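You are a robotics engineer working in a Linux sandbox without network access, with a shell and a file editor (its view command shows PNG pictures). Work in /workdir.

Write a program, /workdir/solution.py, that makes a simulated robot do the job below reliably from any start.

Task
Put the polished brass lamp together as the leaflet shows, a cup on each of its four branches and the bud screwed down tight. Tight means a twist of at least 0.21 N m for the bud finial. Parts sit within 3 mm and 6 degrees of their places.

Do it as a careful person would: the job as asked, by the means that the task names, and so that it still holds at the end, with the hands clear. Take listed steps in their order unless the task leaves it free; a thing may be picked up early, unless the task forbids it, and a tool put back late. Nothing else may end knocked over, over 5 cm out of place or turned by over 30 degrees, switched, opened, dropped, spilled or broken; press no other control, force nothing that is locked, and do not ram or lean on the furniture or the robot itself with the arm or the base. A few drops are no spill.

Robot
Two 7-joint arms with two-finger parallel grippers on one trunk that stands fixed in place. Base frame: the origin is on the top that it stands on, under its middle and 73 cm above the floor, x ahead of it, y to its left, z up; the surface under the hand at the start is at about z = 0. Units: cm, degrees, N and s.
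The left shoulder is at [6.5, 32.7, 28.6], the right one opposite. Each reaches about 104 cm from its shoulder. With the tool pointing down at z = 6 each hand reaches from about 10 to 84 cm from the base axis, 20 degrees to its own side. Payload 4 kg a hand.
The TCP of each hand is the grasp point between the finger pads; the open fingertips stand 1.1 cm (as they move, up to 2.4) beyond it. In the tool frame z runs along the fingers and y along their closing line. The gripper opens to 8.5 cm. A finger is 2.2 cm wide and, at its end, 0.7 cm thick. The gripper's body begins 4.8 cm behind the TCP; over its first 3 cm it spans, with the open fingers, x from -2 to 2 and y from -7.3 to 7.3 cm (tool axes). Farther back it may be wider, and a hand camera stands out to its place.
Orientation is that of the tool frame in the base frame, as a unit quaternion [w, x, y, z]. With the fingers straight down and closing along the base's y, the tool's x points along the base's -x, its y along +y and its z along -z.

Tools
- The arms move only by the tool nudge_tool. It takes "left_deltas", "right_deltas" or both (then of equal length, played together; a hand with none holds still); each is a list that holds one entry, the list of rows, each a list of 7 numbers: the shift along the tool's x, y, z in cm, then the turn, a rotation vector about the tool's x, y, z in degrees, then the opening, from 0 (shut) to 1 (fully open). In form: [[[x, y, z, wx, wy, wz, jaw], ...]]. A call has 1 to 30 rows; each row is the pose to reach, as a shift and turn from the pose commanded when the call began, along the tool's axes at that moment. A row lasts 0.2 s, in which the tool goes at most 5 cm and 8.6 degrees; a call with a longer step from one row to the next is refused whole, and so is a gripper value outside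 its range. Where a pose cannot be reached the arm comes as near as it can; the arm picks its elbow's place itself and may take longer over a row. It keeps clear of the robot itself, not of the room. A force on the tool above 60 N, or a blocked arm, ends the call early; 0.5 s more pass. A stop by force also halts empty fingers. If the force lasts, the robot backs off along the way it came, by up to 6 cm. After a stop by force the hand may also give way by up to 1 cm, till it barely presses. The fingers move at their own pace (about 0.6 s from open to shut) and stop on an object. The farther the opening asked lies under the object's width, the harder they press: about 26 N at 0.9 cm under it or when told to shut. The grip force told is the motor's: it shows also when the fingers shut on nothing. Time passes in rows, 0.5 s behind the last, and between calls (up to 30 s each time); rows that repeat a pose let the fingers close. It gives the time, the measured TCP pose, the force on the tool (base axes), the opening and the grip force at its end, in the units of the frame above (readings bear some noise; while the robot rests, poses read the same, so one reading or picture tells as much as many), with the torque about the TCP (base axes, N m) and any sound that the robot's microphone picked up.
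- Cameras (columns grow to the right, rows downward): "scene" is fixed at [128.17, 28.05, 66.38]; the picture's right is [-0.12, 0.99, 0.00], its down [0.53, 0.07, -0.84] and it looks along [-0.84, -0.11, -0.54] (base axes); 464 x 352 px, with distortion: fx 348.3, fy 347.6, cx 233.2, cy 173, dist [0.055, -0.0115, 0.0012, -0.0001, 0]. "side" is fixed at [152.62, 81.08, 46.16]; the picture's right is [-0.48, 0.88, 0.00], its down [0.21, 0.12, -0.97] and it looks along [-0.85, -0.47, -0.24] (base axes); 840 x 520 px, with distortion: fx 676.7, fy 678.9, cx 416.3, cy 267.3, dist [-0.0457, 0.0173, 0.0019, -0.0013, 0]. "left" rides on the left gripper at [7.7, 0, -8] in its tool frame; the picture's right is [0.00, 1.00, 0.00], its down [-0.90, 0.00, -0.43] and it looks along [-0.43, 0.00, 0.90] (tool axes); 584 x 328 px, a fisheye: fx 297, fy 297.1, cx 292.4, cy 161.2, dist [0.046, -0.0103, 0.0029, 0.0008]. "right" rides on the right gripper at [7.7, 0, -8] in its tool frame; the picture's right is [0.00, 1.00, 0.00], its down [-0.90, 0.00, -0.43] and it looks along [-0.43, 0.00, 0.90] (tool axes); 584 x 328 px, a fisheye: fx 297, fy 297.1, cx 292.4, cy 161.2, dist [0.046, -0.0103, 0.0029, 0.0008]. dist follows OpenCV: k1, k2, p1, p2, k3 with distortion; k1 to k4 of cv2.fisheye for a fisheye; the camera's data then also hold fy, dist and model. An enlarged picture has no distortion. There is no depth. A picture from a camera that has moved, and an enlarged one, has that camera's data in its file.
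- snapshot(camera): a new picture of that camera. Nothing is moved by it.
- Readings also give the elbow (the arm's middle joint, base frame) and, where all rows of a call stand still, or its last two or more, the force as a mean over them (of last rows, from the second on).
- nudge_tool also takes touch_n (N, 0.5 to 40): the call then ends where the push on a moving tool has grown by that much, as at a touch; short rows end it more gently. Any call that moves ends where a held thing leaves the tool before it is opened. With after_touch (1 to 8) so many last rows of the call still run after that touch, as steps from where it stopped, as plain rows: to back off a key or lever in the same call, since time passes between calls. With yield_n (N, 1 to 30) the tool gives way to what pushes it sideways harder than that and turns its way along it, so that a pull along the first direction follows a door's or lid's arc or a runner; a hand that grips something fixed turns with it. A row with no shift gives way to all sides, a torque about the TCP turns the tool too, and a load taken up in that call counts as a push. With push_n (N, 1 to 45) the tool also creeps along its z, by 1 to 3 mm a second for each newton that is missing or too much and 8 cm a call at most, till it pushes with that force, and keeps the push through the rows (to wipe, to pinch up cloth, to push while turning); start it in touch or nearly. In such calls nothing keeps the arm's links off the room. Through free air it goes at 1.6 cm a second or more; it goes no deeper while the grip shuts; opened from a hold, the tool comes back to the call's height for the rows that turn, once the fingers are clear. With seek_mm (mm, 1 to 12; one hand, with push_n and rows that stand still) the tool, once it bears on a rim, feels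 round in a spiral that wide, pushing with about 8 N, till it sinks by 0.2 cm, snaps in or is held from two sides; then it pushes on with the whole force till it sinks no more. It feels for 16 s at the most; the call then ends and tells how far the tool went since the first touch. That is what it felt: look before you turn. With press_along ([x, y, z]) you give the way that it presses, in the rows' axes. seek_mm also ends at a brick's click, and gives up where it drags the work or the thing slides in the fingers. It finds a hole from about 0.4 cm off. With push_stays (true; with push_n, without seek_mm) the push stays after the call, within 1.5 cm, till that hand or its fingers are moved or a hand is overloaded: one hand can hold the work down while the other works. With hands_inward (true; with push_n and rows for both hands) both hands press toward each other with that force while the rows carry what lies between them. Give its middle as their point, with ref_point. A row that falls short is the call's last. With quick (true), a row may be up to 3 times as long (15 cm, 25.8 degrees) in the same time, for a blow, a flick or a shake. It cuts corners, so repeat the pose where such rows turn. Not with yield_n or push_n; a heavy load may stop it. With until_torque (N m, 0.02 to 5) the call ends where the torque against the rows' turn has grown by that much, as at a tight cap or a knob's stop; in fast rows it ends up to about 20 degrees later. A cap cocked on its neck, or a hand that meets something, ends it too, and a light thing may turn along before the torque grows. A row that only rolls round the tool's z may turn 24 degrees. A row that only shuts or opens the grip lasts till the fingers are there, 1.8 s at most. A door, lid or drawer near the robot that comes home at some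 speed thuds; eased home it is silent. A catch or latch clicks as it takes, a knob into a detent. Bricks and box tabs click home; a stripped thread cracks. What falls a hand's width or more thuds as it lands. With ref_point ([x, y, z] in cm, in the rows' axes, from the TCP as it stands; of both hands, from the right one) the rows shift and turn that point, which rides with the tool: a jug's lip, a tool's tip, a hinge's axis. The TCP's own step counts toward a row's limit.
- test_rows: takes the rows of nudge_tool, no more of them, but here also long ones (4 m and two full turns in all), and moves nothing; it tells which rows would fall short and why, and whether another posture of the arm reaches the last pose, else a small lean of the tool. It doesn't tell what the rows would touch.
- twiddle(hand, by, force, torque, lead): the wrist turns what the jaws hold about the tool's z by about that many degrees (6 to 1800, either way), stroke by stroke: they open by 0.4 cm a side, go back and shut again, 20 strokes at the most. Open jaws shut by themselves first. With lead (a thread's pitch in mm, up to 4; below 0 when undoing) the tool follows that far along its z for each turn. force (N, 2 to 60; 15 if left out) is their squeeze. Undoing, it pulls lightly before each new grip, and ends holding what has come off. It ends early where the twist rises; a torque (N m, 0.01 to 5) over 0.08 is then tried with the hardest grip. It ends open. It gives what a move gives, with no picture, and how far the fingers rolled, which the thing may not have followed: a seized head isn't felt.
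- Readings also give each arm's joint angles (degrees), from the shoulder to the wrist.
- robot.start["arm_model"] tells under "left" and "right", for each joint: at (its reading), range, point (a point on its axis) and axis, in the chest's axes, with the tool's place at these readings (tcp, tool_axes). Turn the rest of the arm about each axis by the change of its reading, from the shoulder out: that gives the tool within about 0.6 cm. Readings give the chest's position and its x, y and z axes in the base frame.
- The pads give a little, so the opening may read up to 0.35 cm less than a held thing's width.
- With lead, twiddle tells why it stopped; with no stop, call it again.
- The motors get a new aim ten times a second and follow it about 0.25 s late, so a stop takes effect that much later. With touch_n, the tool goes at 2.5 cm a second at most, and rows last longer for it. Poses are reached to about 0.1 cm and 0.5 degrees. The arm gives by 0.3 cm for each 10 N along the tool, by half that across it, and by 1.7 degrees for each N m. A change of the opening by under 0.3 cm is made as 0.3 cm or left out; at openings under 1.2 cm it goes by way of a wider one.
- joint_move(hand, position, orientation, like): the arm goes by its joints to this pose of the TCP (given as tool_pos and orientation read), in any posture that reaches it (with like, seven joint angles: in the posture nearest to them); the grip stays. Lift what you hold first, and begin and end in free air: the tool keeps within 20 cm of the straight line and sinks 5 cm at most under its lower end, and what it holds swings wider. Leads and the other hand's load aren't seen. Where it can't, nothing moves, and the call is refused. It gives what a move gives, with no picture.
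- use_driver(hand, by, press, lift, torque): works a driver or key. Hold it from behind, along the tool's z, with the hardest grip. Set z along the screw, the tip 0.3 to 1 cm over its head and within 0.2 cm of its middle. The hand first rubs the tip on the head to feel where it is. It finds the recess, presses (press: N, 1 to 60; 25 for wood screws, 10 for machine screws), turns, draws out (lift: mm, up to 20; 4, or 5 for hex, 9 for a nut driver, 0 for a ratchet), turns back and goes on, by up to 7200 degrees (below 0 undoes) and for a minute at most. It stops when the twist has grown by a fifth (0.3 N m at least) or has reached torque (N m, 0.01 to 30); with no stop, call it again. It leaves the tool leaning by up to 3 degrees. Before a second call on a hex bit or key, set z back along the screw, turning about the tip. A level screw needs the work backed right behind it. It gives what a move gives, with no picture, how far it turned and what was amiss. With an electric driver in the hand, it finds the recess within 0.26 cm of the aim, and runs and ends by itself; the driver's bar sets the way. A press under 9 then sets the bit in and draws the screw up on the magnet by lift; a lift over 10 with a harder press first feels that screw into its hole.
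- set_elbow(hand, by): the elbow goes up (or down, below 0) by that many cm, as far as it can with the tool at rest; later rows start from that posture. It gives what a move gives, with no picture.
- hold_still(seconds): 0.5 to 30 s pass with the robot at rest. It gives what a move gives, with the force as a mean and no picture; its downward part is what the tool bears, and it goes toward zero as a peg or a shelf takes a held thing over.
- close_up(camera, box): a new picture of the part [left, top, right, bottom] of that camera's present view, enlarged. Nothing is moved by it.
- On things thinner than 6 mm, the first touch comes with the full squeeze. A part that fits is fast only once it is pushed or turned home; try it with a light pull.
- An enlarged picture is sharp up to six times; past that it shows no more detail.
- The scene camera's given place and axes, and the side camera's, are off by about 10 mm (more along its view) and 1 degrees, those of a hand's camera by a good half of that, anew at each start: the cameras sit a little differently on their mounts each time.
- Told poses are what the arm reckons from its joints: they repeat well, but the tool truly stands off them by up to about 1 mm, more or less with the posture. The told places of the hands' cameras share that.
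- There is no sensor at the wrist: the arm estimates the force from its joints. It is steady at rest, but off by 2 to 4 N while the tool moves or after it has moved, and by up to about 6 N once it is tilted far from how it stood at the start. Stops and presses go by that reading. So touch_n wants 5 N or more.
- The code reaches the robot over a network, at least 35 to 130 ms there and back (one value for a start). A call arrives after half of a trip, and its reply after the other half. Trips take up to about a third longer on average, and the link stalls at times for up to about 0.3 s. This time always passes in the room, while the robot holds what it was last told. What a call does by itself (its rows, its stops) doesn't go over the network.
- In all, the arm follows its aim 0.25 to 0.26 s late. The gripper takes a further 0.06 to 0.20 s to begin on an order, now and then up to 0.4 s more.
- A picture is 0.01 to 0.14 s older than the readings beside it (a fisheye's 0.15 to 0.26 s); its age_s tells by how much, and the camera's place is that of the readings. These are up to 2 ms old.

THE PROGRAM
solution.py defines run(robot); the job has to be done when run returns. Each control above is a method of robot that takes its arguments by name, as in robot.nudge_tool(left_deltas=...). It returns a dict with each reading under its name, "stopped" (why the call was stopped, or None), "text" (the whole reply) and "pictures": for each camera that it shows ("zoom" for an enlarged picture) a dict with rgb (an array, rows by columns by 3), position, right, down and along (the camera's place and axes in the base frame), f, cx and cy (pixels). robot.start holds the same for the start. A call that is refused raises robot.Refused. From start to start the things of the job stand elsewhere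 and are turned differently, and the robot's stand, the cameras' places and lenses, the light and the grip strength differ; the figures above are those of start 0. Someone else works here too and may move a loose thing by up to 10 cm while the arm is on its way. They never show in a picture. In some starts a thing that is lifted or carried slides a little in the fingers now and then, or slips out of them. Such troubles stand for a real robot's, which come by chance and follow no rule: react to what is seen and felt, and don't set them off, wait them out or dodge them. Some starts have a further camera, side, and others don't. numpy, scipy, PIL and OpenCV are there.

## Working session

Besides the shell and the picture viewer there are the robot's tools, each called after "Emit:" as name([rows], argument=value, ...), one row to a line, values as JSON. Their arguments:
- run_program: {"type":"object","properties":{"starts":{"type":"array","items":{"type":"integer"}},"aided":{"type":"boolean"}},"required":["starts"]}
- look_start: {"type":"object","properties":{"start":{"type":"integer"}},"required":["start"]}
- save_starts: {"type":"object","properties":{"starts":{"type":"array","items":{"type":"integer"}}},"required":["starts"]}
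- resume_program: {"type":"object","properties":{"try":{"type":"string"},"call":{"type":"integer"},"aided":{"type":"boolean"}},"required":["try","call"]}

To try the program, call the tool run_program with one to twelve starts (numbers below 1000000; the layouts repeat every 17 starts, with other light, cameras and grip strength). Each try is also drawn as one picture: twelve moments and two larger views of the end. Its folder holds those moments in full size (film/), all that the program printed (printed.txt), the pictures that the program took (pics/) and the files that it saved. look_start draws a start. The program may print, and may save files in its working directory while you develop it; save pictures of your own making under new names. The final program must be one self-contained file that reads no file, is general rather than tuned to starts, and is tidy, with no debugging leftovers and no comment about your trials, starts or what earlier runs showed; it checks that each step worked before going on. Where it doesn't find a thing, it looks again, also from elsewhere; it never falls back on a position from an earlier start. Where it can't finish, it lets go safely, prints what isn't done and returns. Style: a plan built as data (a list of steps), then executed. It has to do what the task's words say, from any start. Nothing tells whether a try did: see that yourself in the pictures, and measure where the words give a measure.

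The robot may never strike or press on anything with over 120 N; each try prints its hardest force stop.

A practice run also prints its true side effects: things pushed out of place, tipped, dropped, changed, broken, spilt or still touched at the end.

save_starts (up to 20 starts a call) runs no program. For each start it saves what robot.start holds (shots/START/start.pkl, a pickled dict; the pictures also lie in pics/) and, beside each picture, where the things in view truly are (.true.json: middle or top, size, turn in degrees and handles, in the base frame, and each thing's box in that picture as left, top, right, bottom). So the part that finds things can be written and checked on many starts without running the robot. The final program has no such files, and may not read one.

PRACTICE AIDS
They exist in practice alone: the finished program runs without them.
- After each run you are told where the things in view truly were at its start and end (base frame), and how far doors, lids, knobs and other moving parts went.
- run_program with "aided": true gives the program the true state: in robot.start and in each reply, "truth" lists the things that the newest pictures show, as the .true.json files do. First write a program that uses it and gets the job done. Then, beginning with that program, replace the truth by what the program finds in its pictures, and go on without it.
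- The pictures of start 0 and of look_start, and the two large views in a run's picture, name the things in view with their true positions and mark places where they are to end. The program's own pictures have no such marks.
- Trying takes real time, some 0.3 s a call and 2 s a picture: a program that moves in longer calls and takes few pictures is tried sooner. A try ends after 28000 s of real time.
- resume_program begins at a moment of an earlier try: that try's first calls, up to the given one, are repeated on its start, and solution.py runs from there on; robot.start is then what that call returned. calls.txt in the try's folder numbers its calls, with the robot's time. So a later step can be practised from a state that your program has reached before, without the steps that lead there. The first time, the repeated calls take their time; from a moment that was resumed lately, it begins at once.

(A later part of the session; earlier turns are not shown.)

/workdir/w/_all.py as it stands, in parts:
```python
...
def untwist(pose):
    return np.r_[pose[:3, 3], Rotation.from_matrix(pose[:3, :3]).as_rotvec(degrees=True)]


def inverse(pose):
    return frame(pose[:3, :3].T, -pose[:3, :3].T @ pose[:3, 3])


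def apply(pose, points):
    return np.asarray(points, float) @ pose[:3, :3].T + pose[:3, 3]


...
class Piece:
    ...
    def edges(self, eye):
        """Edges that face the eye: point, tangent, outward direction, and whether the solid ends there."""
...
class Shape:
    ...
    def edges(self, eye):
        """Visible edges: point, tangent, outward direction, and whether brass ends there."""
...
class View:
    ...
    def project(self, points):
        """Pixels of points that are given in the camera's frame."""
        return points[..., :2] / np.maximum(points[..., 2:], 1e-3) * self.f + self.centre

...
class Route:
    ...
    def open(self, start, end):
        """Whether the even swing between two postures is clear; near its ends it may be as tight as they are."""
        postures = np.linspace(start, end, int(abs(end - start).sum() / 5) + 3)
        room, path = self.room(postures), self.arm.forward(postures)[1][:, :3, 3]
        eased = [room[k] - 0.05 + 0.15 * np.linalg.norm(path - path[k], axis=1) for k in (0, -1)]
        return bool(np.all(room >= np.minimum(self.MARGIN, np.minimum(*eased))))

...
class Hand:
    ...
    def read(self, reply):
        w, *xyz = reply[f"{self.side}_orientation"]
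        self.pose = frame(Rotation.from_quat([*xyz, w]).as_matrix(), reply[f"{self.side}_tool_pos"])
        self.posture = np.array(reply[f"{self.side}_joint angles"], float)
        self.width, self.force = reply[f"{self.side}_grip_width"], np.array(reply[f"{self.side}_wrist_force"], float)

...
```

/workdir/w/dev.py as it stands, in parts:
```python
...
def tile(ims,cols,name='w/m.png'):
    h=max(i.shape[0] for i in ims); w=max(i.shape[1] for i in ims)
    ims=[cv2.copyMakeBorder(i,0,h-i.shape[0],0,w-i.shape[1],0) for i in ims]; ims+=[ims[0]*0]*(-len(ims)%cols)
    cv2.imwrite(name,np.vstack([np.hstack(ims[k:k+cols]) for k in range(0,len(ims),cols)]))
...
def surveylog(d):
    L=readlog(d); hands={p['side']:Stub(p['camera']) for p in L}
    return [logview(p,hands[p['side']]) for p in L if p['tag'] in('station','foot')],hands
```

```bash
cd /workdir; cat src/d_vision.py src/e_room.py
```

```text
# --------------------------------------------------------------------------------------------------- seeing

def ramp(x, zero, one):
    return np.clip((x - zero) / (one - zero), 0, 1)


def tints(rgb):
    """Brightness, and the logarithms of green over red and of blue over green."""
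    logs = np.log(cv2.GaussianBlur(rgb.astype(np.float32), (0, 0), 0.8) + 6)
    return np.exp(logs[..., 0]) - 6, logs[..., 1] - logs[..., 0], logs[..., 2] - logs[..., 1]


def brassy(rgb):
    """How much each pixel looks like brass: poor in blue, or a glint, or mirroring the red board."""
    red, green, blue = tints(rgb)
    glint = ramp(red, 238, 250) * ramp(green, -0.1, -0.05)
    mirror = ramp(green, -0.65, -0.85) * ramp(blue, -0.2, -0.35)
    return np.maximum(ramp(blue, -0.48, -0.66), np.maximum(glint, mirror))


def stitched(pictures, f=540, size=(1020, 780)):
    """One wide picture out of enlarged ones that were taken from the same place."""
    rgb, centre = np.zeros((*size[::-1], 3), np.uint8), np.array(size) / 2
    for p in pictures:
        scale = f / p["f"]
        warp = np.c_[np.eye(2) * scale, centre - 0.5 - (np.array([p["cx"], p["cy"]]) - 0.5) * scale]
        cv2.warpAffine(p["rgb"], warp, size, rgb, cv2.INTER_CUBIC, cv2.BORDER_TRANSPARENT)
    return dict(pictures[0], rgb=rgb, f=f, cx=centre[0], cy=centre[1])


def told_camera(picture):
    axes = np.column_stack([picture[k] for k in ("right", "down", "along")])
    return frame(Rotation.from_matrix(axes).as_matrix(), picture["position"])


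class View:
    """An undistorted picture of a hand's camera, whose pose is the told one times the correction of its mount."""

    def __init__(self, picture, hand):
        self.told, self.hand, self.width = told_camera(picture), hand, round(hand.width, 1)
        self.rgb, self.f = picture["rgb"], picture["f"]
        self.centre = np.array([picture["cx"], picture["cy"]]) - 0.5
        self.size = np.array(self.rgb.shape[1::-1])
        logs = np.log(self.rgb.astype(np.float32) + 16)
        layers = [(logs.mean(2) - 2.7) * 88, (logs[..., 1] - logs[..., 0] + 2) * 88,
                  (logs[..., 2] - logs[..., 1] + 2.3) * 88, brassy(self.rgb) * 255]
        self.levels = [cv2.GaussianBlur(np.clip(np.dstack(layers), 0, 255).astype(np.uint8), (0, 0), 0.8)]
        for _ in range(3):
            self.levels.append(cv2.pyrDown(self.levels[-1]))

    @property
    def pose(self):
        return self.told @ self.hand.mount

    @property
    def tool(self):
        return self.told @ inverse(self.hand.camera)

    @property
    def fingers(self):
        """The fingers' shape, and their pose in the camera's frame."""
        return fingers(self.width), inverse(self.hand.camera @ self.hand.mount)

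    def project(self, points):
        """Pixels of points that are given in the camera's frame."""
        return points[..., :2] / np.maximum(points[..., 2:], 1e-3) * self.f + self.centre

    def pixels(self, points):
        return self.project(apply(inverse(self.pose), points))

    def holds(self, pixels, border=0):
        return np.all((pixels >= border) & (pixels <= self.size - 1 - border), axis=-1)

    def sample(self, pixels, level=0):
        return cv2.remap(self.levels[level], (pixels / 2 ** level).astype(np.float32), None, cv2.INTER_LINEAR,
                         borderMode=cv2.BORDER_REPLICATE).astype(np.float32)


class Probe:
    """Short lines across a shape's expected edges in one view, and the picture's edges along them."""

    def __init__(self, view, shape, relative, reach, screens=()):
        eye = inverse(relative)[:3, 3]
        points, tangents, out, rim = shape.edges(eye)
        at = view.project(apply(relative, points))
        keep = view.holds(at, 4)
        for other, pose in [*screens, view.fingers]:
            there = inverse(pose) @ relative
            keep[keep] = ~other.hides(apply(there, points[keep] + 0.1 * out[keep]), apply(there, eye), 0.05)
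        keep &= abs(np.sum(tangents * unit(eye - points), axis=1)) < 0.95
        self.view, self.points, self.count = view, points[keep], int(keep.sum())
        if not self.count:
            return
        at, rim = at[keep], rim[keep, None]
        along = unit(view.project(apply(relative, self.points + 0.02 * tangents[keep])) - at)
        self.across = along[:, ::-1] * (1, -1)
        outward = view.project(apply(relative, self.points + 0.02 * out[keep])) - at
        self.across *= np.where(np.sum(outward * self.across, axis=1) < 0, -1, 1)[:, None]
        self.at, self.pixel = at, np.median(apply(relative, self.points)[:, 2]) / view.f
        level = int(np.clip(np.log2(max(reach / 12, 0.022) / self.pixel + 1e-9) + 0.3, 0, 3))
        self.grain = self.pixel * 2 ** level
        half = int(reach / self.grain) + 4
        steps = np.arange(-half, half + 1.0)
        lines = at[:, None] + steps[:, None] * self.across[:, None] * 2 ** level
        left, middle, right = (view.sample(lines + s * along[:, None] * 2 ** level, level) for s in (-1.5, 0, 1.5))
        colour = (left + middle + right) / 3
        slope = np.linalg.norm(colour[:, 2:, :3] - colour[:, :-2, :3], axis=2)
        askew = np.linalg.norm(left[:, 1:-1, :3] - right[:, 1:-1, :3], axis=2)
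        before, here, after = slope[:, 1:-3], slope[:, 2:-2], slope[:, 3:-1]
        peak = (here > before) & (here >= after)
        bend = np.where(peak, before - 2 * here + after, -1)
        self.offsets = (steps[3:-3] + 0.5 * peak * (before - after) / bend) * self.grain
        strength = np.maximum(here - askew[:, 2:-2], 0) ** 2
        inside, outside = colour[:, 1:-5, 3] / 255, colour[:, 5:-1, 3] / 255
        fitting = np.where(rim, np.clip(0.6 + 0.6 * (inside - outside), 0.05, 1), 0.7)
        self.weights = peak * strength / (strength + 8 ** 2) * fitting

    def moved(self, relative):
        """How far each edge point goes along its line when the shape takes this pose."""
        return np.sum((self.view.project(apply(relative, self.points)) - self.at) * self.across, axis=1) * self.pixel

    def match(self, moved, spread):
        """For each line the likely place of its edge, and how well the picture bears it out."""
        likely = self.weights * np.exp(-0.5 * ((self.offsets - moved[:, None]) / max(spread, 0.8 * self.grain)) ** 2)
        sharp = likely ** 2
        return np.sum(sharp * self.offsets, axis=1) / (sharp.sum(1) + 1e-12), likely.max(1)


def adjust(sights, leeway, reaches):
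    """Fit unknowns x, about 0 within the leeway, so that the edges of shapes meet those in pictures.

    sights(x) lists (view, shape, its pose in the camera's frame, things that may hide it). Gives x and the
    mean support of the edges, from 0 to 1.
    """
    leeway = np.asarray(leeway, float)
    x, support = np.zeros(len(leeway)), 0.0
    for reach in reaches:
        probes = [Probe(view, shape, relative, reach, screens) for view, shape, relative, screens in sights(x)]
        used = [k for k, probe in enumerate(probes) if probe.count]
        if sum(probe.count for probe in probes) < 12:
            return x, 0.0
        varied = [sights(x + 1e-3 * e) for e in np.eye(len(x))]
        slopes = [np.column_stack([probes[k].moved(v[k][2]) / 1e-3 for v in varied]) for k in used]
        step = np.zeros(len(x))
        for spread in reach * np.array([0.6, 0.45, 0.33, 0.25, 0.2, 0.2]):
            normal, pull, supports = np.diag(leeway ** -2), -x * leeway ** -2, []
            for k, slope in zip(used, slopes):
                place, trust = probes[k].match(slope @ step, spread)
                weight = trust / (trust + 0.25) / (3 * max(spread, probes[k].grain)) ** 2
                normal, pull = normal + (slope.T * weight) @ slope, pull + slope.T @ (weight * place)
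                supports.append(trust)
            step = np.linalg.solve(normal, pull)
        x, support = x + step, np.concatenate(supports).mean()
    return x, support


COARSE, NEAR, FINE = (0.6, 0.45, 0.3, 0.2, 0.12), (0.3, 0.2, 0.12), (0.15, 0.1)
LOOSE = (1, 1, 1, 20, 20, 20)


def fit(views, shape, pose, leeway=LOOSE, reaches=COARSE, screens=()):
    """The pose near this one at which the shape suits the views best, and the support for it."""
    middle = pose @ shift(shape.middle)
    backs = [inverse(view.pose) for view in views]
    hiding = [[(other, back @ place) for other, place in screens] for back in backs]

    def sights(x):
        place = middle @ twist(x) @ shift(-shape.middle)
        return [(view, shape, back @ place, hide) for view, back, hide in zip(views, backs, hiding)]

    x, support = adjust(sights, leeway, reaches)
    return middle @ twist(x) @ shift(-shape.middle), support


# ----------------------------------------------------------------------------------------------------- room

def dull(kind, *sizes, **options):
    return kind(*sizes, **{"step": 1.0, "brass": False, **options})


POST = Shape(
    "post",
    dull(Lathe, [(0, 0), (5, 0), (5, 5), (3.7, 5), (3.7, 10), (0, 10)]),
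    dull(block, (-11.9, -3.5, 9.7), (7.3, 3.5, 12)),
    dull(Lathe, [(0, 0), (1.6, 0), (1.6, 90), (0, 90)], shift((-0.5, 0, 11)) @ turn(-14 * Y), step=2))
ARM_BASE = Shape(
    "arm base",
    dull(Lathe, [(0, 0), (4.8, 0), (4.8, 16), (6.8, 22), (6.8, 34), (0, 36)]),
    dull(block, (-7.5, -2.8, 0), (0, 2.8, 13)))
PARTS_BOARD = Shape("parts board", dull(block, (-13, -14, 0), (13, 14, 0.8)))
BRANCH_BOARD = Shape("branch board", dull(block, (-8, -13, 0), (8, 13, 0.8)),
                     dull(block, (-5.75, -12, 0.8), (-2.25, 12, 2.6), step=0.6))
LEAFLET = Shape("leaflet", dull(Prism, [(0, 0), (19.3, 0), (13.5, 26.5)], 42))


@dataclass(eq=False)
class Thing:
    """A shape in the room, and the berth that the robot gives it."""
    shape: Shape
    pose: np.ndarray
    berth: float = 0.25

    @property
    def middle(self):
        return apply(self.pose, self.shape.middle)

    def distance(self, points):
        return self.shape.distance(apply(inverse(self.pose), points))

    @property
    def bounds(self):
        corners = apply(self.pose, self.shape.corners)
        return corners.min(0), corners.max(0)


@dataclass
class Balls:
    """An obstacle made of spheres, as rows of x, y, z and radius."""
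    rows: np.ndarray
    berth: float

    def distance(self, points):
        return np.min(cdist(points, self.rows[:, :3]) - self.rows[:, 3], axis=1)

    @property
    def bounds(self):
        return (self.rows[:, :3] - self.rows[:, 3:]).min(0), (self.rows[:, :3] + self.rows[:, 3:]).max(0)


class Scene:
    """What is known to stand on the table. Until it has been looked over, the hands stay above a high floor."""

    def __init__(self):
        self.stand = [Thing(POST, np.eye(4), 1), *(Thing(ARM_BASE, shift((6, y, 0)), 1.5) for y in (33, -33))]
        self.fixtures, self.lamp, self.loose = [], [], []
        self.floor = 29

    def things(self, *without):
        return [thing for thing in self.stand + self.fixtures + self.lamp + self.loose if thing not in without]


def placed(poses, spheres):
    """Spheres that ride on each of many poses."""
    centres = spheres[:, :3] @ np.swapaxes(poses[..., :3, :3], -1, -2) + poses[..., None, :3, 3]
    return np.concatenate([centres, np.broadcast_to(spheres[:, 3:], (*centres.shape[:-1], 1))], axis=-1)


def clearance(spheres, obstacles, floor=0.12, enough=2.0):
    """For each set of spheres, what is left of its distance to the floor or to an obstacle's berth."""
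    flat = spheres.reshape(-1, 4)
    gaps = np.minimum(flat[:, 2] - flat[:, 3] - floor, enough)
    reach = flat[:, 3] + enough
    lows, highs = (flat[:, :3].T - reach).copy(), (flat[:, :3].T + reach).copy()
    for obstacle in obstacles:
        low, high = obstacle.bounds + obstacle.berth * np.array([[-1], [1]])
        near = np.flatnonzero((lows[0] < high[0]) & (highs[0] > low[0]) & (lows[1] < high[1]) & (highs[1] > low[1])
                              & (lows[2] < high[2]) & (highs[2] > low[2]))
        if len(near):
            gaps[near] = np.minimum(gaps[near], obstacle.distance(flat[near, :3]) - flat[near, 3] - obstacle.berth)
    return gaps.reshape(spheres.shape[:-1]).min(-1)


def chain(start, end, radius, count):
    return np.c_[np.linspace(start, end, count), np.full(count, radius)]


@lru_cache(maxsize=128)
def hand_spheres(width):
    """The fingers, the gripper, its camera and the wrist, in the tool's frame."""
    y, tip = width / 2, fingertip(width)
    rim = [(0, 0), (0.7, 0), (0, 0.7), (1.15, 0.65), *product((0, 1.3), (1.4, 2.1, 2.9, 3.7))]
    knuckle = (4.5 + 0.141 * width, -5.3 - 0.36 * width)
    finger = [[(x, y + out, tip - back, 0) for x in (-1.1, -0.37, 0.37, 1.1) for out, back in rim]]
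    for x in (-0.5, 0.5):
        finger += [chain((x, y + 1.5, tip - 4.8), (x, *knuckle), 1.4, 3), [(x, 1.2 + y / 2, -6.3, 1.4)]]
    finger = np.concatenate(finger)
    return np.concatenate([
        finger, finger * (1, -1, 1, 1),
        *(chain((x, -2.4, -5.9), (x, 2.4, -5.9), 1.1, 5) for x in (-1, 0, 1)),
        chain((0, 0, -10.6), (0, 0, -15), 3.9, 3), chain((0, 0, -18), (0, 0, -26), 4.7, 4), [(0, 0, -31, 5.8)],
        chain((-3.8, 0, -9), (-3.8, 0, -10.5), 1.9, 2), chain((4.5, 0, -11.5), (7.6, 0, -9.2), 2.2, 3),
        chain((5.3, -3, -14), (5.3, 3, -14), 2.3, 3)])


@lru_cache(maxsize=16)
def part_spheres(shape):
    """A thinned-out skin, for checking where a carried part passes."""
    _, first = np.unique(np.round(shape.skin / 0.7), axis=0, return_index=True)
    return np.c_[shape.skin[first], np.zeros(len(first))]
```

```bash
cd /workdir; cat src/f_arm.py src/g_hand.py
```

```text
# ----------------------------------------------------------------------------------------------------- arms

UPPER_ARM, FOREARM, WRIST = 42.07, 31.43, 30.95
JOINT_LOW = np.array([-175, -126, -175, 2, -175, -117, -175])
JOINT_HIGH = np.array([175, 126, 175, 145, 175, 117, 175])
SWIVELS = np.array([0, 20, -20, 40, -40, 60, -60])
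WORKSPACE = np.array([(-32, -82, 0), (92, 82, 100)])
HALF_TURN = np.diag([-1.0, -1, 1])


def euler(order, angles):
    matrices = Rotation.from_euler(order, angles.reshape(-1, len(order)), degrees=True).as_matrix()
    return matrices.reshape(*angles.shape[:-1], 3, 3)


def zyz(axes, sign):
    """The angles of a ball joint that turns about z, y and z; the sign is that of the middle one."""
    return np.degrees(np.stack([np.arctan2(sign * axes[..., 1, 2], sign * axes[..., 0, 2]),
                                sign * np.arccos(np.clip(axes[..., 2, 2], -1, 1)),
                                np.arctan2(sign * axes[..., 2, 1], -sign * axes[..., 2, 0])], axis=-1))


class Arm:
    """The geometry of one arm: ball joints at the shoulder and the wrist, with the elbow between them."""

    def __init__(self, side):
        self.side, self.outward = side, 1 if side == "left" else -1
        self.shoulder = np.array([6, 33 * self.outward, 28.6])
        self.signs = np.array([-1, 1, 1, 1, 1, 1, 1] if side == "left" else [1, 1, -1, 1, -1, 1, -1])

    def forward(self, postures):
        """The elbow and the tool's pose at each posture."""
        q = postures * self.signs
        upper = euler("ZYZ", q[..., :3])
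        fore = upper @ euler("Y", q[..., 3:4])
        elbows = self.shoulder + UPPER_ARM * upper[..., 2]
        tools = np.zeros((*q.shape[:-1], 4, 4))
        tools[..., :3, :3], tools[..., 3, 3] = fore @ euler("ZYZ", q[..., 4:]) @ HALF_TURN, 1
        tools[..., :3, 3] = elbows + FOREARM * fore[..., 2] + WRIST * tools[..., :3, 2]
        return elbows, tools

    def solve(self, tools):
        """Postures for each pose of the tool, by the elbow's swivel and the wrist's flip, and the strain of each."""
        reach = (tools[..., :3, 3] - WRIST * tools[..., :3, 2] - self.shoulder)[..., None, :]
        length, ahead = np.linalg.norm(reach, axis=-1, keepdims=True), unit(reach)
        along = np.minimum((UPPER_ARM ** 2 - FOREARM ** 2 + length ** 2) / (2 * length), UPPER_ARM - 1e-4)
        up, swivel = unit(Z - ahead[..., 2:] * ahead), np.radians(SWIVELS)[:, None]
        out = np.cos(swivel) * up + np.sin(swivel) * np.cross(ahead, up)
        elbows = along * ahead + np.sqrt(UPPER_ARM ** 2 - along ** 2) * out
        hinge = np.cross(out, ahead)
        upper, fore = (np.stack([np.cross(hinge, z), hinge, z], axis=-1) for z in (unit(elbows), unit(reach - elbows)))
        first = np.concatenate([zyz(upper, np.where(upper[..., 2, 0] > 0, -1, 1)),
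                                angle(elbows, reach - elbows)[..., None]], axis=-1)
        wrist = np.swapaxes(fore, -1, -2) @ tools[..., None, :3, :3] @ HALF_TURN
        q = np.concatenate([np.concatenate([first, zyz(wrist, flip)], axis=-1) for flip in (1, -1)], axis=-2)
        spare = np.minimum(q - JOINT_LOW, JOINT_HIGH - q).min(-1)
        strain = (np.tile(abs(SWIVELS), 2) / 40 + np.maximum(20 - spare, 0) / 8 + (q[..., 4] / 100) ** 2
                  + np.maximum(25 - abs(q[..., 5]), 0) / 10)
        return q * self.signs, np.where(spare > 3, strain, np.inf)

    def links(self, postures):
        """Spheres along the upper arm and the forearm."""
        elbows, tools = self.forward(postures)
        elbows, wrists = elbows[..., None, :], (tools[..., :3, 3] - WRIST * tools[..., :3, 2])[..., None, :]
        centres = np.concatenate([self.shoulder + (elbows - self.shoulder) * np.linspace(0.48, 1, 5)[:, None],
                                  elbows + (wrists - elbows) * np.linspace(0.2, 0.8, 4)[:, None]], axis=-2)
        radii = np.broadcast_to(np.array([5.5, 5, 5, 5.5, 6.8, 5.5, 4.8, 4.6, 4.8])[:, None], (*centres.shape[:-1], 1))
        return np.concatenate([centres, radii], axis=-1)

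    def link_room(self, postures, obstacles, floor):
        """The clearance of the links, also from the own wrist and gripper."""
        links, bulk = self.links(postures), placed(self.forward(postures)[1], chain(-18 * Z, 0 * Z, 7, 4))
        own = np.linalg.norm(links[..., :4, None, :3] - bulk[..., None, :, :3], axis=-1).min((-1, -2)) - 14
        return np.minimum(clearance(links, obstacles, floor + 2), own)


def hand_room(tools, spheres, obstacles, floor):
    """The clearance of a hand at each pose, also from the bounds of the space that it may use."""
    points = tools[..., None, :3, 3] - np.array([[0], [WRIST]]) * tools[..., None, :3, 2]
    inside = np.minimum(points - WORKSPACE[0], WORKSPACE[1] - points)[..., :2].min((-1, -2))
    return np.minimum(clearance(placed(tools, spheres), obstacles, floor), inside)


class Route:
    """Ways in joint space for an arm with what it holds, through postures in free air where need be."""
    MARGIN = 1.5

    def __init__(self, arm, spheres, obstacles, floor):
        self.arm, self.spheres, self.obstacles, self.floor = arm, spheres, obstacles, floor

    def room(self, postures):
        return np.minimum(hand_room(self.arm.forward(postures)[1], self.spheres, self.obstacles, self.floor),
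                          self.arm.link_room(postures, self.obstacles, self.floor))

    def open(self, start, end):
        """Whether the even swing between two postures is clear; near its ends it may be as tight as they are."""
        postures = np.linspace(start, end, int(abs(end - start).sum() / 5) + 3)
        room, path = self.room(postures), self.arm.forward(postures)[1][:, :3, 3]
        eased = [room[k] - 0.05 + 0.15 * np.linalg.norm(path - path[k], axis=1) for k in (0, -1)]
        return bool(np.all(room >= np.minimum(self.MARGIN, np.minimum(*eased))))

    def legs(self, start, end):
        """The swing cut into legs on which the tool keeps as near the straight line as joint_move wants it."""
        path = self.arm.forward(np.linspace(start, end, 15))[1][:, :3, 3]
        line = path[-1] - path[0]
        share = np.clip((path - path[0]) @ line / (line @ line + 1e-9), 0, 1)
        if (np.linalg.norm(path - path[0] - share[:, None] * line, axis=1).max() < 14
                and path[:, 2].min() > min(path[0, 2], path[-1, 2]) - 3):
            return [end]
        return self.legs(start, (start + end) / 2) + self.legs((start + end) / 2, end)

    def stops(self, start, end, count):
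        """Clear postures to go by: above both ends, with the arm reared up, and strewn about these."""
        rng, found = np.random.default_rng(count), []
        for posture in (start, end):
            tool = self.arm.forward(posture)[1]
            options, strain = self.arm.solve(np.array([shift(up * Z) @ tool @ shift(-back * Z)
                                                       for up, back in product((0, 6, 14, 24), (0, 8))][1:]))
            distance = abs(options - posture).sum(-1) + 10 * strain
            found += [q[d.argmin()] for q, d in zip(options, distance) if np.isfinite(d.min())]
        for base, wrist, rear in product((0, 0.5, 1), (0, 0.5, 1), (0.35, 0.7, 1)):
            found.append(start + (end - start) * np.repeat([base, wrist], (4, 3)))
            found[-1][1:4] += rear * ((-5, 0, 85) - found[-1][1:4])
        strewn = rng.choice(found, count) + rng.normal(0, (20, 12, 12, 15, 20, 20, 20), (count, 7))
        found = np.clip(np.array([*found, *strewn]), JOINT_LOW + 6, JOINT_HIGH - 6)
        return found[self.room(found) >= self.MARGIN]

    def find(self, start, end, refused):
        """The postures after the start, or none; ways that begin by going to a refused posture are left out."""
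        for count in (0, 1, 60, 200):
            nodes = np.array([start, end, *(self.stops(start, end, count) if count else [])])
            costs = np.linalg.norm(nodes[:, None] - nodes, axis=-1) + 25
            checked = set()
            for _ in range(400):
                total, before = dijkstra(costs, indices=0, return_predecessors=True)
                if np.isinf(total[1]):
                    break
                way = [1]
                while way[0]:
                    way.insert(0, before[way[0]])
                for a, b in zip(way, way[1:]):
                    barred = a == 0 and any(abs(self.legs(start, nodes[b])[0] - q).max() < 5 for q in refused)
                    if barred or (a, b) not in checked and not self.open(nodes[a], nodes[b]):
                        costs[a, b] = costs[b, a] = np.inf
                        break
                    checked.add((a, b))
                else:
                    return [leg for a, b in zip(way, way[1:]) for leg in self.legs(nodes[a], nodes[b])]
        return []


# ---------------------------------------------------------------------------------------------------- hands

OPEN = 8.53


def facing(direction, top):
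    """Axes whose z runs along the direction and whose x leans toward top."""
    z = unit(direction)
    y = unit(np.cross(z, top))
    return frame(np.column_stack([np.cross(y, z), y, z]))


def bearing(azimuth, slant):
    """The unit vector that leans from straight up by the slant."""
    return (turn(azimuth * Z) @ turn(slant * Y))[:3, 2]


class Hand:
    """One arm with its gripper and camera."""

    def __init__(self, robot, side, scene):
        self.robot, self.side, self.scene, self.arm, self.other = robot, side, scene, Arm(side), None
        self.read(robot.start)
        self.lens = robot.start["pictures"][side]
        self.camera, self.mount = inverse(self.pose) @ told_camera(self.lens), np.eye(4)
        self.aim, self.opening, self.settled = self.pose, OPEN, True
        self.held, self.hold = None, None       # the thing in the fingers, and its pose in the tool's frame

    def read(self, reply):
        w, *xyz = reply[f"{self.side}_orientation"]
        self.pose = frame(Rotation.from_quat([*xyz, w]).as_matrix(), reply[f"{self.side}_tool_pos"])
        self.posture = np.array(reply[f"{self.side}_joint angles"], float)
        self.width, self.force = reply[f"{self.side}_grip_width"], np.array(reply[f"{self.side}_wrist_force"], float)

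    def note(self, reply, aim):
        """Take in the reply to a move. Where the tool did not get to its aim, it goes on from where it is."""
        self.read(reply)
        distance, degrees = apart(aim, self.pose)
        self.aim = self.pose if reply["stopped"] or distance > 0.25 or degrees > 1 else aim
        self.settled = False
        if self.held:
            self.held.pose = self.pose @ self.hold
        return reply

    # Moving

    def glide(self, poses, **options):
        """Lead the tool through the poses, a row each. Tells whether it got through."""
        for k in range(0, len(poses), 30):
            back, rows = inverse(self.aim), poses[k:k + 30]
            deltas = [[*untwist(back @ pose).tolist(), float(np.clip(self.opening / OPEN, 0, 1))] for pose in rows]
            reply = self.note(self.robot.nudge_tool(**{f"{self.side}_deltas": [deltas]}, **options), rows[-1])
            if reply["stopped"] or not close(self.pose, rows[-1], 1, 4):
                return False
        return True

    def slide(self, goal, step=2.5, **options):
        return self.glide(between(self.aim, goal, step, 3 * step), **options)

    def settle(self, goal, within=0.04):
        """Work off what the joints' friction leaves of a short move."""
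        for _ in range(3):
            if close(self.pose, goal, within, 0.3):
                return
            self.slide(self.aim @ inverse(self.pose) @ goal)

    def set_fingers(self, opening):
        self.opening = opening
        self.glide([self.aim] * 2)

    def spheres(self):
        """The hand with what it holds, in the tool's frame."""
        own = hand_spheres(round(self.width, 1))
        return np.concatenate([own, placed(self.hold, part_spheres(self.held.shape))]) if self.held else own

    def body(self, berth=3.0):
        """The whole arm, as an obstacle to the other one."""
        return Balls(np.concatenate([placed(self.pose, self.spheres()), self.arm.links(self.posture)]), berth)

    def obstacles(self):
        return [*self.scene.things(self.held, self.other.held), self.other.body()]

    def postures(self, tools, obstacles=None, margin=Route.MARGIN):
        """For each pose of the tool the best clear posture, and its cost (infinite where there is none)."""
        obstacles = self.obstacles() if obstacles is None else obstacles
        options, strain = self.arm.solve(tools)
        strain[hand_room(tools, self.spheres(), obstacles, self.scene.floor) < margin] = np.inf
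        fair = np.isfinite(strain)
        strain[fair] += np.where(self.arm.link_room(options[fair], obstacles, self.scene.floor) < margin, np.inf, 0)
        costs = strain + abs(options - self.posture).max(-1) / 150
        return options[np.arange(len(tools)), costs.argmin(1)], costs.min(1)

    def travel(self, posture):
        """Swing the arm to a posture, clear of all that is known. Tells whether there was a way."""
        refused = []
        while len(refused) < 5:
            stops = Route(self.arm, self.spheres(), self.obstacles(), self.scene.floor).find(self.posture, posture, refused)
            for stop in stops:
                tool = self.arm.forward(stop)[1]
                x, y, z, w = Rotation.from_matrix(tool[:3, :3]).as_quat().tolist()
                try:
                    reply = self.robot.joint_move(hand=self.side, position=tool[:3, 3].tolist(),
                                                  orientation=[w, x, y, z], like=stop.tolist())
                except self.robot.Refused:
                    refused.append(stop)
                    break
                if self.note(reply, tool)["stopped"]:
                    raise Trouble(f"the {self.side} arm was stopped on its way: {reply['stopped']}")
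            else:
                return bool(stops)
        return False

    def visit(self, tools, extra=0):
        """Go to the most convenient of these poses, each at an extra cost. Tells whether there was a way."""
        postures, costs = self.postures(np.array(tools))
        costs += extra
        for _ in range(4):
            best = costs.argmin()
            if np.isinf(costs[best]):
                break
            if self.travel(postures[best]):
                return True
            costs[abs(postures - postures[best]).max(1) < 30] = np.inf
        return False

    def park(self):
        """Get out of the other arm's way."""
        place = np.array([24, 54 * self.arm.outward, 46])
        if np.linalg.norm(self.pose[:3, 3] - place) > 3 and not self.visit(
                [shift(place) @ facing(-Z, bearing(yaw, 90)) for yaw in range(0, 360, 30)]):
            raise Trouble(f"the {self.side} arm has no room to park")

    # Looking

    def looking(self, target, direction, distance, top):
        """The tool's pose at which the camera, off from the target in this direction, looks at it."""
        eye = shift(target + distance * unit(direction)) @ facing(-np.asarray(direction, float), top) @ turn(90 * Z)
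        return eye @ inverse(self.camera @ self.mount)

    def zoom(self, box):
        if not self.settled:
            self.read(self.robot.hold_still(seconds=0.5))
            self.settled = True
        return self.robot.close_up(camera=self.side, box=[int(v) for v in box])["pictures"]["zoom"]

    def look(self, target, size):
        """An enlarged view of so many cm around a point."""
        ray, lens = apply(inverse(self.pose @ self.camera @ self.mount), target), self.lens
        off = np.radians(angle(ray, Z))
        middle = (lens["cx"], lens["cy"]) + unit(ray[:2]) * lens["f"] * off * np.polyval(
            [*lens["dist"][::-1], 1], off ** 2)
        half, frame_size = max(lens["f"] * size / 2 / np.linalg.norm(ray), 30), np.array(lens["rgb"].shape[1::-1])
        middle = np.clip(middle, 0, frame_size)
        return View(self.zoom([*np.maximum(middle - half, 0), *np.minimum(middle + half, frame_size)]), self)

    def panorama(self):
        height, width = self.lens["rgb"].shape[:2]
        columns = (0.09 * width, 0.52 * width), (0.48 * width, 0.91 * width)
        rows = (0, 0.6 * height), (0.4 * height, height)
        return View(stitched([self.zoom((left, top, right, bottom))
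                              for top, bottom in rows[::-1] for left, right in columns]), self)
```

```bash
cd /workdir; cat src/h_find.py src/i_survey.py; cat w/dev.py w/devtail.py w/e6.py w/t17.py w/build.sh
```

```text
# -------------------------------------------------------------------------------------------------- finding

FLAT = (2, 2, 0.02, 0.1, 0.1, 8)     # the leeway of a thing that stands on the table
WIDE = (2.5, 1.6, 1, 0.6, 0.35)


def chart(view, layer, height, low, size, cell):
    """A layer of a view as it would lie on a level plane; columns run along x and rows along y."""
    plane = np.array([(cell, 0, low[0]), (0, cell, low[1]), (0, 0, height), (0, 0, 1)])
    lens = np.array([(view.f, 0, view.centre[0]), (0, view.f, view.centre[1]), (0, 0, 1)])
    return cv2.warpPerspective(layer, lens @ (inverse(view.pose) @ plane)[:3], tuple(map(int, size)),
                               flags=cv2.WARP_INVERSE_MAP | cv2.INTER_LINEAR)


class Plan:
    """The table from above: how often the views show wood, red, white or brass at each spot."""
    CELL = 0.5

    def __init__(self, views):
        size, self.votes = (WORKSPACE[1] - WORKSPACE[0])[:2] / self.CELL, 0
        for view in views:
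            red, green, blue = tints(view.rgb)
            white = (abs(green) < 0.12) & (abs(blue) < 0.15) & (red > 150)
            layers = [(abs(green + 0.33) < 0.14) & (abs(blue + 0.3) < 0.14) & (red > 45),
                      (blue - green > 0.45) & (red > 50), white, (blue < -0.55) & (red > 45)]
            self.votes += chart(view, np.dstack(layers).astype(np.float32), 0.8, WORKSPACE[0], size, self.CELL)

    def places(self, shape, worth, yaws, depth=np.inf):
        """Likely poses, the best first, of a footprint whose colours have this worth, and the opposite around it."""
        values = np.float32(self.votes @ worth / (self.votes @ np.abs(worth) + 0.5))
        steps = np.arange(-60, 61) * self.CELL
        grid, found = np.dstack([*np.meshgrid(steps, steps), np.full((121, 121), 0.15)]), []
        for yaw in yaws:
            points = apply(turn(-yaw * Z), grid)
            distance = shape.distance(points)
            inside, around = ((low < distance) & (distance <= high) & (points[..., 0] < depth)
                              for low, high in ((-np.inf, 0.05), (0.5, 3)))
            scores = cv2.filter2D(values, -1, np.float32(inside / inside.sum() - around / around.sum()),
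                                  borderType=cv2.BORDER_CONSTANT)
            _, score, _, cell = cv2.minMaxLoc(scores)
            found.append((score, shift(WORKSPACE[0] + np.r_[cell, 0] * self.CELL) @ turn(yaw * Z)))
        return [pose for score, pose in sorted(found, key=lambda entry: -entry[0]) if score > 0.6]

    def blank(self, thing):
        y, x = np.indices(self.votes.shape[:2]) * self.CELL
        self.votes[thing.distance(WORKSPACE[0] + np.dstack([x, y, 0 * x + 0.15])) < 0.5] = 0


def seeing(views, thing):
    return [view for view in views if view.holds(view.pixels(thing.middle), -thing.shape.radius * 5)]


def find_fixtures(views, screens):
    """The foot, the leaflet and the boards, as far as the views show them."""
    plan, found = Plan(views), []
    for shape, worth, yaws, depth in ((FOOT, (-1, -1, 0, 1), [0], np.inf), (LEAFLET, (-1, -1, 1, 0), range(0, 360, 4), 6),
                                      (PARTS_BOARD, (-1, 1, 0, 0), range(0, 180, 4), np.inf),
                                      (BRANCH_BOARD, (-1, 1, 0, 0), range(0, 360, 4), np.inf)):
        hiding = [(thing.shape, thing.pose) for thing in screens + found]
        fits = [fit(seeing(views, Thing(shape, pose)), shape, pose, FLAT, WIDE, hiding)
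                for pose in plan.places(shape, np.array(worth), yaws, depth)[:4]]
        if fits:
            found.append(Thing(shape, max(fits, key=lambda entry: entry[1])[0]))
            plan.blank(found[-1])
    return found


# --------------------------------------------------------------------------------------------------- survey

# Where the left camera stands and what it looks at; the right one does the same in the mirror.
STATIONS = [((52, 28, 55), (58, 30, 0)), ((32, 32, 55), (24, 32, 0)), ((30, 14, 55), (-4, 14, 0))]


def look_over(hand, stations):
    """Wide views from those of the stations that the hand can reach."""
    views = []
    hand.other.park()
    for eye, target in np.multiply(stations, (1, hand.arm.outward, 1)):
        if hand.visit([hand.looking(target, eye - target, np.linalg.norm(eye - target), X)]):
            views.append(hand.panorama())
    return views


def look_around(hand, foot, count=4):
    """Views of the foot from sides and with rolls that differ as much as the arm allows."""
    hand.other.park()
    target = apply(foot.pose, 7 * Z)
    tools = np.array([hand.looking(target, bearing(azimuth, slant), 31, bearing(azimuth + roll, 90) + 0.1 * Z)
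                      for azimuth, slant, roll in product(range(0, 360, 20), (25, 45), (90, 135, 180, 225, 270))])
    turns, likeness, views = Rotation.from_matrix(tools[:, :3, :3]), np.zeros(len(tools)), []
    while len(views) < count and hand.visit(tools, likeness):
        views.append(hand.look(target, 28))
        difference = np.degrees((Rotation.from_matrix(hand.pose[:3, :3]).inv() * turns).magnitude())
        likeness += 4 * ramp(difference, 70, 0) + 3 * ramp(angle(tools[:, :3, 2], hand.pose[:3, 2]), 45, 0)
    return views


def calibrate(views, things, hands):
    """Correct the cameras' mounts, and the places of things that stand on the table, till all views agree."""
    pairs = [(view, k) for k, thing in enumerate(things) for view in seeing(views, thing)]

    def corrected(x):
        steps = [twist(step) for step in x.reshape(-1, 6)]
        return ({hand: hand.mount @ step for hand, step in zip(hands, steps)},
                [thing.pose @ step for thing, step in zip(things, steps[len(hands):])])

    def sights(x):
        mounts, poses = corrected(x)
        return [(view, things[k].shape, inverse(view.told @ mounts[view.hand]) @ poses[k], ()) for view, k in pairs]

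    for reaches in ((1.6, 1, 0.6), COARSE):
        x, support = adjust(sights, [0.6, 0.6, 0.6, 1, 1, 1] * len(hands) + [*FLAT] * len(things), reaches)
        mounts, poses = corrected(x)
        for hand in hands:
            hand.mount = mounts[hand]
        for thing, pose in zip(things, poses):
            thing.pose = pose
    return support


import sys, pickle, time, glob, json, os
os.chdir('/workdir')
_src=''.join(open(f).read() for f in sorted(glob.glob('/workdir/src/[a-z]_*.py')))
open('/workdir/w/_all.py','w').write(_src); exec(compile(_src,'/workdir/w/_all.py','exec'))
np.set_printoptions(suppress=True,linewidth=200,precision=3)
class Stub:
    def __init__(s,camera,width=8.5): s.camera=camera; s.mount=np.eye(4); s.width=width
def mkview(p,hand):
    hand.width=p['w']; v=View(p,hand); v.p=p; return v
def oldlog(n):
    L=pickle.load(open(f'/workdir/runs/009_start{n}/log.pkl','rb')); S=[p for p in L if p['tag']=='station']
    hands={p['side']:Stub(inverse(p['T'])@told_camera(p)) for p in S}
    return [mkview(stitched([S[k+j] for j in (0,3,4,7,1,2,5,6)]),hands[S[k]['side']]) for k in range(0,len(S),8)],hands
def pp(pose): return '(%.2f %.2f %.2f) yaw %.1f tilt %.1f'%(*pose[:3,3],np.degrees(np.arctan2(pose[1,0],pose[0,0])),angle(pose[:3,2],Z))
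def draw(view,items,scale=1,crop=None,im=None):
    if im is None: im=view.rgb[:,:,::-1].copy()
    box=(0,0,*view.size)
    if crop:
        sh,pose=items[0]; c=view.pixels(apply(pose,sh.middle)); r=crop*view.f/apply(inverse(view.pose)@pose,sh.middle)[2]; box=(c[0]-r,c[1]-r,2*r,2*r)
    k=scale/box[2] if scale>10 else scale
    M=np.array([[k,0,-box[0]*k],[0,k,-box[1]*k]],float); im=cv2.warpAffine(im,M,(int(round(box[2]*k)),int(round(box[3]*k))),flags=cv2.INTER_CUBIC)
    for sh,pose in items:
        pr=Probe(view,sh,inverse(view.pose)@pose,.12)
        if not pr.count: continue
        pl,tr=pr.match(np.zeros(pr.count),.03)
        for a,t in zip(pr.at,tr): cv2.circle(im,tuple(np.int32((a-box[:2])*k*16)),14,(0,255,0) if t>.2 else (255,0,255),-1,cv2.LINE_AA,4)
    return im
def tile(ims,cols,name='w/m.png'):
    h=max(i.shape[0] for i in ims); w=max(i.shape[1] for i in ims)
    ims=[cv2.copyMakeBorder(i,0,h-i.shape[0],0,w-i.shape[1],0) for i in ims]; ims+=[ims[0]*0]*(-len(ims)%cols)
    cv2.imwrite(name,np.vstack([np.hstack(ims[k:k+cols]) for k in range(0,len(ims),cols)]))
def calib(views,things,hands,rounds=((1.5,1,.6),COARSE)):
    # things: [(shape,pose,leeway)]
    for reaches in rounds:
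        def sights(x):
            x=x.reshape(-1,6); m={h:h.mount@twist(y) for h,y in zip(hands,x)}; P=[p@twist(y) for (s,p,l),y in zip(things,x[len(hands):])]
            return [(v,s,inverse(v.told@m[v.hand])@P[k],()) for k,(s,p,l) in enumerate(things) for v in views if v.holds(v.pixels(apply(p,s.middle)),-100)]
        x,sup=adjust(sights,[1,1,1,1.5,1.5,1.5]*len(hands)+[a for t in things for a in t[2]],reaches); x=x.reshape(-1,6)
        for h,y in zip(hands,x): h.mount=h.mount@twist(y)
        things=[(s,p@twist(y),l) for (s,p,l),y in zip(things,x[len(hands):])]
    return things,sup
def reshape(sightings,piece,reach=.2):
    # least-squares shifts of a piece's corners; sightings: (view,shape,pose)
    O=piece.profile if isinstance(piece,Lathe) else piece.section; n=len(O.corners); rows=[];rhs=[];ws=[]
    for v,sh,pose in sightings:
        rel=inverse(v.pose)@pose; pr=Probe(v,sh,rel,reach)
        if not pr.count: continue
        pl,tr=pr.match(np.zeros(pr.count),reach*.4); P=apply(piece.back,pr.points)
        if isinstance(piece,Lathe): q=np.c_[np.hypot(P[:,0],P[:,1]),P[:,2]]; e1=unit(P*[1,1,0]); ok=np.ones(len(P),bool)
        else: q=P[:,[0,2]]; e1=P*0+X; ok=abs(P[:,1])<piece.half+1e-6
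        s=np.clip(np.einsum('nkj,kj->nk',q[:,None]-O.corners,O.sides)/np.maximum((O.sides**2).sum(1),1e-9),0,1); d=np.linalg.norm(q[:,None]-O.corners-s[...,None]*O.sides,axis=2)
        k=d.argmin(1); s=s[np.arange(len(k)),k]; ok&=d.min(1)<1e-3
        def J(e): return np.sum((v.project(apply(rel,pr.points+1e-3*e@piece.pose[:3,:3].T))-pr.at)*pr.across,1)*pr.pixel/1e-3
        j1,j2,j3=J(e1),J(P*0+Z),J(np.sign(P[:,1:2])*Y)
        for i in np.flatnonzero(ok):
            r=np.zeros(2*n+1); r[2*k[i]:2*k[i]+2]+=(1-s[i])*np.array([j1[i],j2[i]]); k2=(k[i]+1)%n; r[2*k2:2*k2+2]+=s[i]*np.array([j1[i],j2[i]])
            if isinstance(piece,Prism): r[-1]=j3[i]
            rows.append(r); rhs.append(pl[i]); ws.append(tr[i]/(tr[i]+.25))
    Jm,b,w=map(np.array,(rows,rhs,ws)); x=np.zeros(2*n+1)
    for it in range(15):
        ww=w/(1+((Jm@x-b)/.025)**2); N=(Jm.T*ww)@Jm; x=np.linalg.solve(N+np.eye(2*n+1)*.5,Jm.T@(ww*b))
    for c,d,m in zip(O.corners,x[:-1].reshape(-1,2),np.diag(N)[:-1].reshape(-1,2)): print('  ',c,'->',(c+d).round(3),m.round())
    if isinstance(piece,Prism): print('   thickness',2*(piece.half+x[-1]))
    return O.corners+x[:-1].reshape(-1,2)

def truth(n):
    out={}
    for f in sorted(glob.glob(f'/workdir/shots/{n}/pics/*.true.json')):
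        for x in json.load(open(f))['things']: out[x['name'],tuple(x['centre'])]=x
    return list(out.values())
import types
def fake(n):
    s=pickle.load(open(f'/workdir/shots/{n}/start.pkl','rb')); rb=types.SimpleNamespace(start=s); sc=Scene(); L,R=Hand(rb,'left',sc),Hand(rb,'right',sc); L.other,R.other=R,L
    return sc,L,R
def teleport(h,q): h.posture=q; h.aim=h.pose=h.arm.forward(q)[1]
SHAPES={s.name:s for s in (FOOT,STOUT,HUB,SLIM,DISH,BUD,CUP,BRANCH,LEAFLET,PARTS_BOARD,BRANCH_BOARD,POST,ARM_BASE)}
def readlog(d): return pickle.load(open(f'/workdir/runs/{d}/log.pkl','rb'))
def logview(p,hand=None):
    if hand is None: hand=Stub(p['camera']); hand.mount=p['mount']; hand.side=p['side']
    return mkview(dict(p,rgb=cv2.imdecode(p['png'],1)[:,:,::-1].copy()),hand)
def surveylog(d):
    L=readlog(d); hands={p['side']:Stub(p['camera']) for p in L}
    return [logview(p,hands[p['side']]) for p in L if p['tag'] in('station','foot')],hands
# ---- development logging (not part of the final program)
import pickle as _pk, time as _tm
np.set_printoptions(suppress=True, linewidth=200, precision=2)
_F=open('trace.txt','w',buffering=1)
def log(*a): print(*a,file=_F)
_LOG=[]; _T0=_tm.time(); TAG=['']
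_vi=View.__init__
def _vinit(self,picture,hand):
    _vi(self,picture,hand); self.n=len(_LOG)
    _LOG.append(dict({k:v for k,v in picture.items() if k!='rgb'},png=cv2.imencode('.jpg',picture['rgb'][:,:,::-1],[cv2.IMWRITE_JPEG_QUALITY,98,cv2.IMWRITE_JPEG_SAMPLING_FACTOR,cv2.IMWRITE_JPEG_SAMPLING_FACTOR_444])[1],side=hand.side,w=hand.width,T=hand.pose,q=hand.posture,camera=hand.camera,mount=hand.mount,tag=TAG[0],
        things=[(t.shape.name,t.pose) for t in hand.scene.things()],held=hand.held and (hand.held.shape.name,hand.hold)))
View.__init__=_vinit
def _save(): _pk.dump(_LOG,open('log.pkl','wb'))
def _pp(p): return '(%.2f %.2f %.2f) z[%.2f %.2f %.2f] x[%.2f %.2f %.2f]'%(*p[:3,3],*p[:3,2],*p[:3,0])
class _Robot:
    def __init__(s,r): s._r=r; s.start=r.start; s.Refused=r.Refused; s.n=0
    def __getattr__(s,name):
        f=getattr(s._r,name)
        def g(**kw):
            s.n+=1
            try: r=f(**kw)
            except Exception as e:
                log('   #%d'%s.n,name,'REFUSED',e,{k:np.round(v,1).tolist() if isinstance(v,list) and name=='joint_move' else '' for k,v in kw.items()}); raise
            if name not in('close_up','snapshot','hold_still','test_rows'):
                side=kw.get('hand') or ('left' if 'left_deltas' in kw else 'right'); o={k:v for k,v in kw.items() if k not in('hand','position','orientation','like') and 'deltas' not in k}
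                extra=np.round(kw[side+'_deltas'][0][-1],2).tolist() if name=='nudge_tool' else ''
                if name=='joint_move': extra='q %s dq %.0f'%(np.round(r[side+'_joint angles']).astype(int).tolist(),abs(np.array(r[side+'_joint angles'])-kw['like']).max())
                known=('clock','left','right','chest'); rest=' | '.join(l for l in r['text'].split('\n') if l and not l.startswith(known))
                log('   #%d %.0fs'%(s.n,r['clock']),name[:5],side[0],extra,o or '','->',r[side+'_tool_pos'],'F',r[side+'_wrist_force'],'w',r[side+'_grip_width'],rest[:400])
            s.last=r; return r
        return g
def run(robot):
    robot=_Robot(robot); scene=Scene(); L,R=Hand(robot,'left',scene),Hand(robot,'right',scene); L.other,R.other=R,L
    try:
        for h in (L,R): h.slide(shift(max(36-h.pose[2,3],0)*Z)@h.aim,4)
        TAG[0]='station'
        views=look_over(L,STATIONS)+look_over(R,STATIONS)
        F=find_fixtures(views,scene.stand)
        for f in F: f.berth=2; log(f.shape.name,_pp(f.pose))
        scene.fixtures=F; scene.floor=9; TAG[0]='foot'
        look_around(R,F[0]); look_around(L,F[0])
    finally:
        _save(); log('real',_tm.time()-_T0,'cpu',_tm.process_time())
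exec(open('/workdir/w/dev.py').read())
out={}
for n in (0,1,2,3,4,5,7,8,9,10,13,14):
    V,hands=surveylog(f'011_start{n}'); t=time.time(); F=find_fixtures(V[:6],Scene().stand); H=list(hands.values())
    sup=calibrate(V,F[:1],H); tr=[x for x in truth(n) if x['name']=='lamp foot'][0]['centre']
    print(n,'%.2f'%sup,(F[0].pose[:2,3]-tr[:2]).round(2),[untwist(h.mount).round(2) for h in H],[round(float(fit([v],FOOT,F[0].pose,(1e-3,)*6,(.12,))[1]),2) for v in V[6:]],round(time.time()-t,1))
    for f in F[1:]: f.pose=fit(seeing(V[:6],f),f.shape,f.pose,FLAT,WIDE[1:])[0]
    out[n]=({k:h.mount for k,h in hands.items()},[(f.shape.name,f.pose) for f in F])
pickle.dump(out,open('w/cal11.pkl','wb'))
#!/bin/bash
# build.sh [experiment file]: development build with logging; build.sh final: the final program
cd /workdir
if [ "$1" == final ]; then cat src/[a-z]_*.py > solution.py; else cat src/[a-z]_*.py w/devtail.py $1 > solution.py; fi
python -c "import ast;ast.parse(open('/workdir/solution.py').read())" && wc -l solution.py
```

```bash
cd /workdir; cat > w/t18.py <<'EOF'
exec(open('/workdir/w/dev.py').read())
C=pickle.load(open('w/cal11.pkl','rb')); ims=[]
for n in (0,5,10):
    V,hands=surveylog(f'011_start{n}')
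    for s,h in hands.items(): h.mount=C[n][0][s]; print(n,s,untwist(h.mount))
    for v in (V[0],V[3]):
        im=v.rgb[:,:,::-1].copy(); sh,pose=v.fingers
        pts,_,_,_=sh.edges(inverse(pose)[:3,3])
        for a in v.project(apply(pose,pts)): cv2.circle(im,tuple(np.int32(a*16)),24,(0,255,0),-1,cv2.LINE_AA,4)
        ims.append(im[480:,60:960])
tile(ims,2)
EOF
python w/t18.py
```

```text
0 left [-0.193  0.298  1.132  0.011 -0.509  0.059]
0 right [0.331 0.012 1.986 0.565 0.317 0.239]
5 left [-0.291  0.014  1.078  0.677 -0.206 -0.287]
5 right [-0.892  0.042 -0.35   0.101  0.626 -0.738]
10 left [ 0.116 -0.004 -0.754 -0.491  0.265 -0.57 ]
10 right [ 0.375 -0.195  0.257  0.222  0.128  0.103]
```

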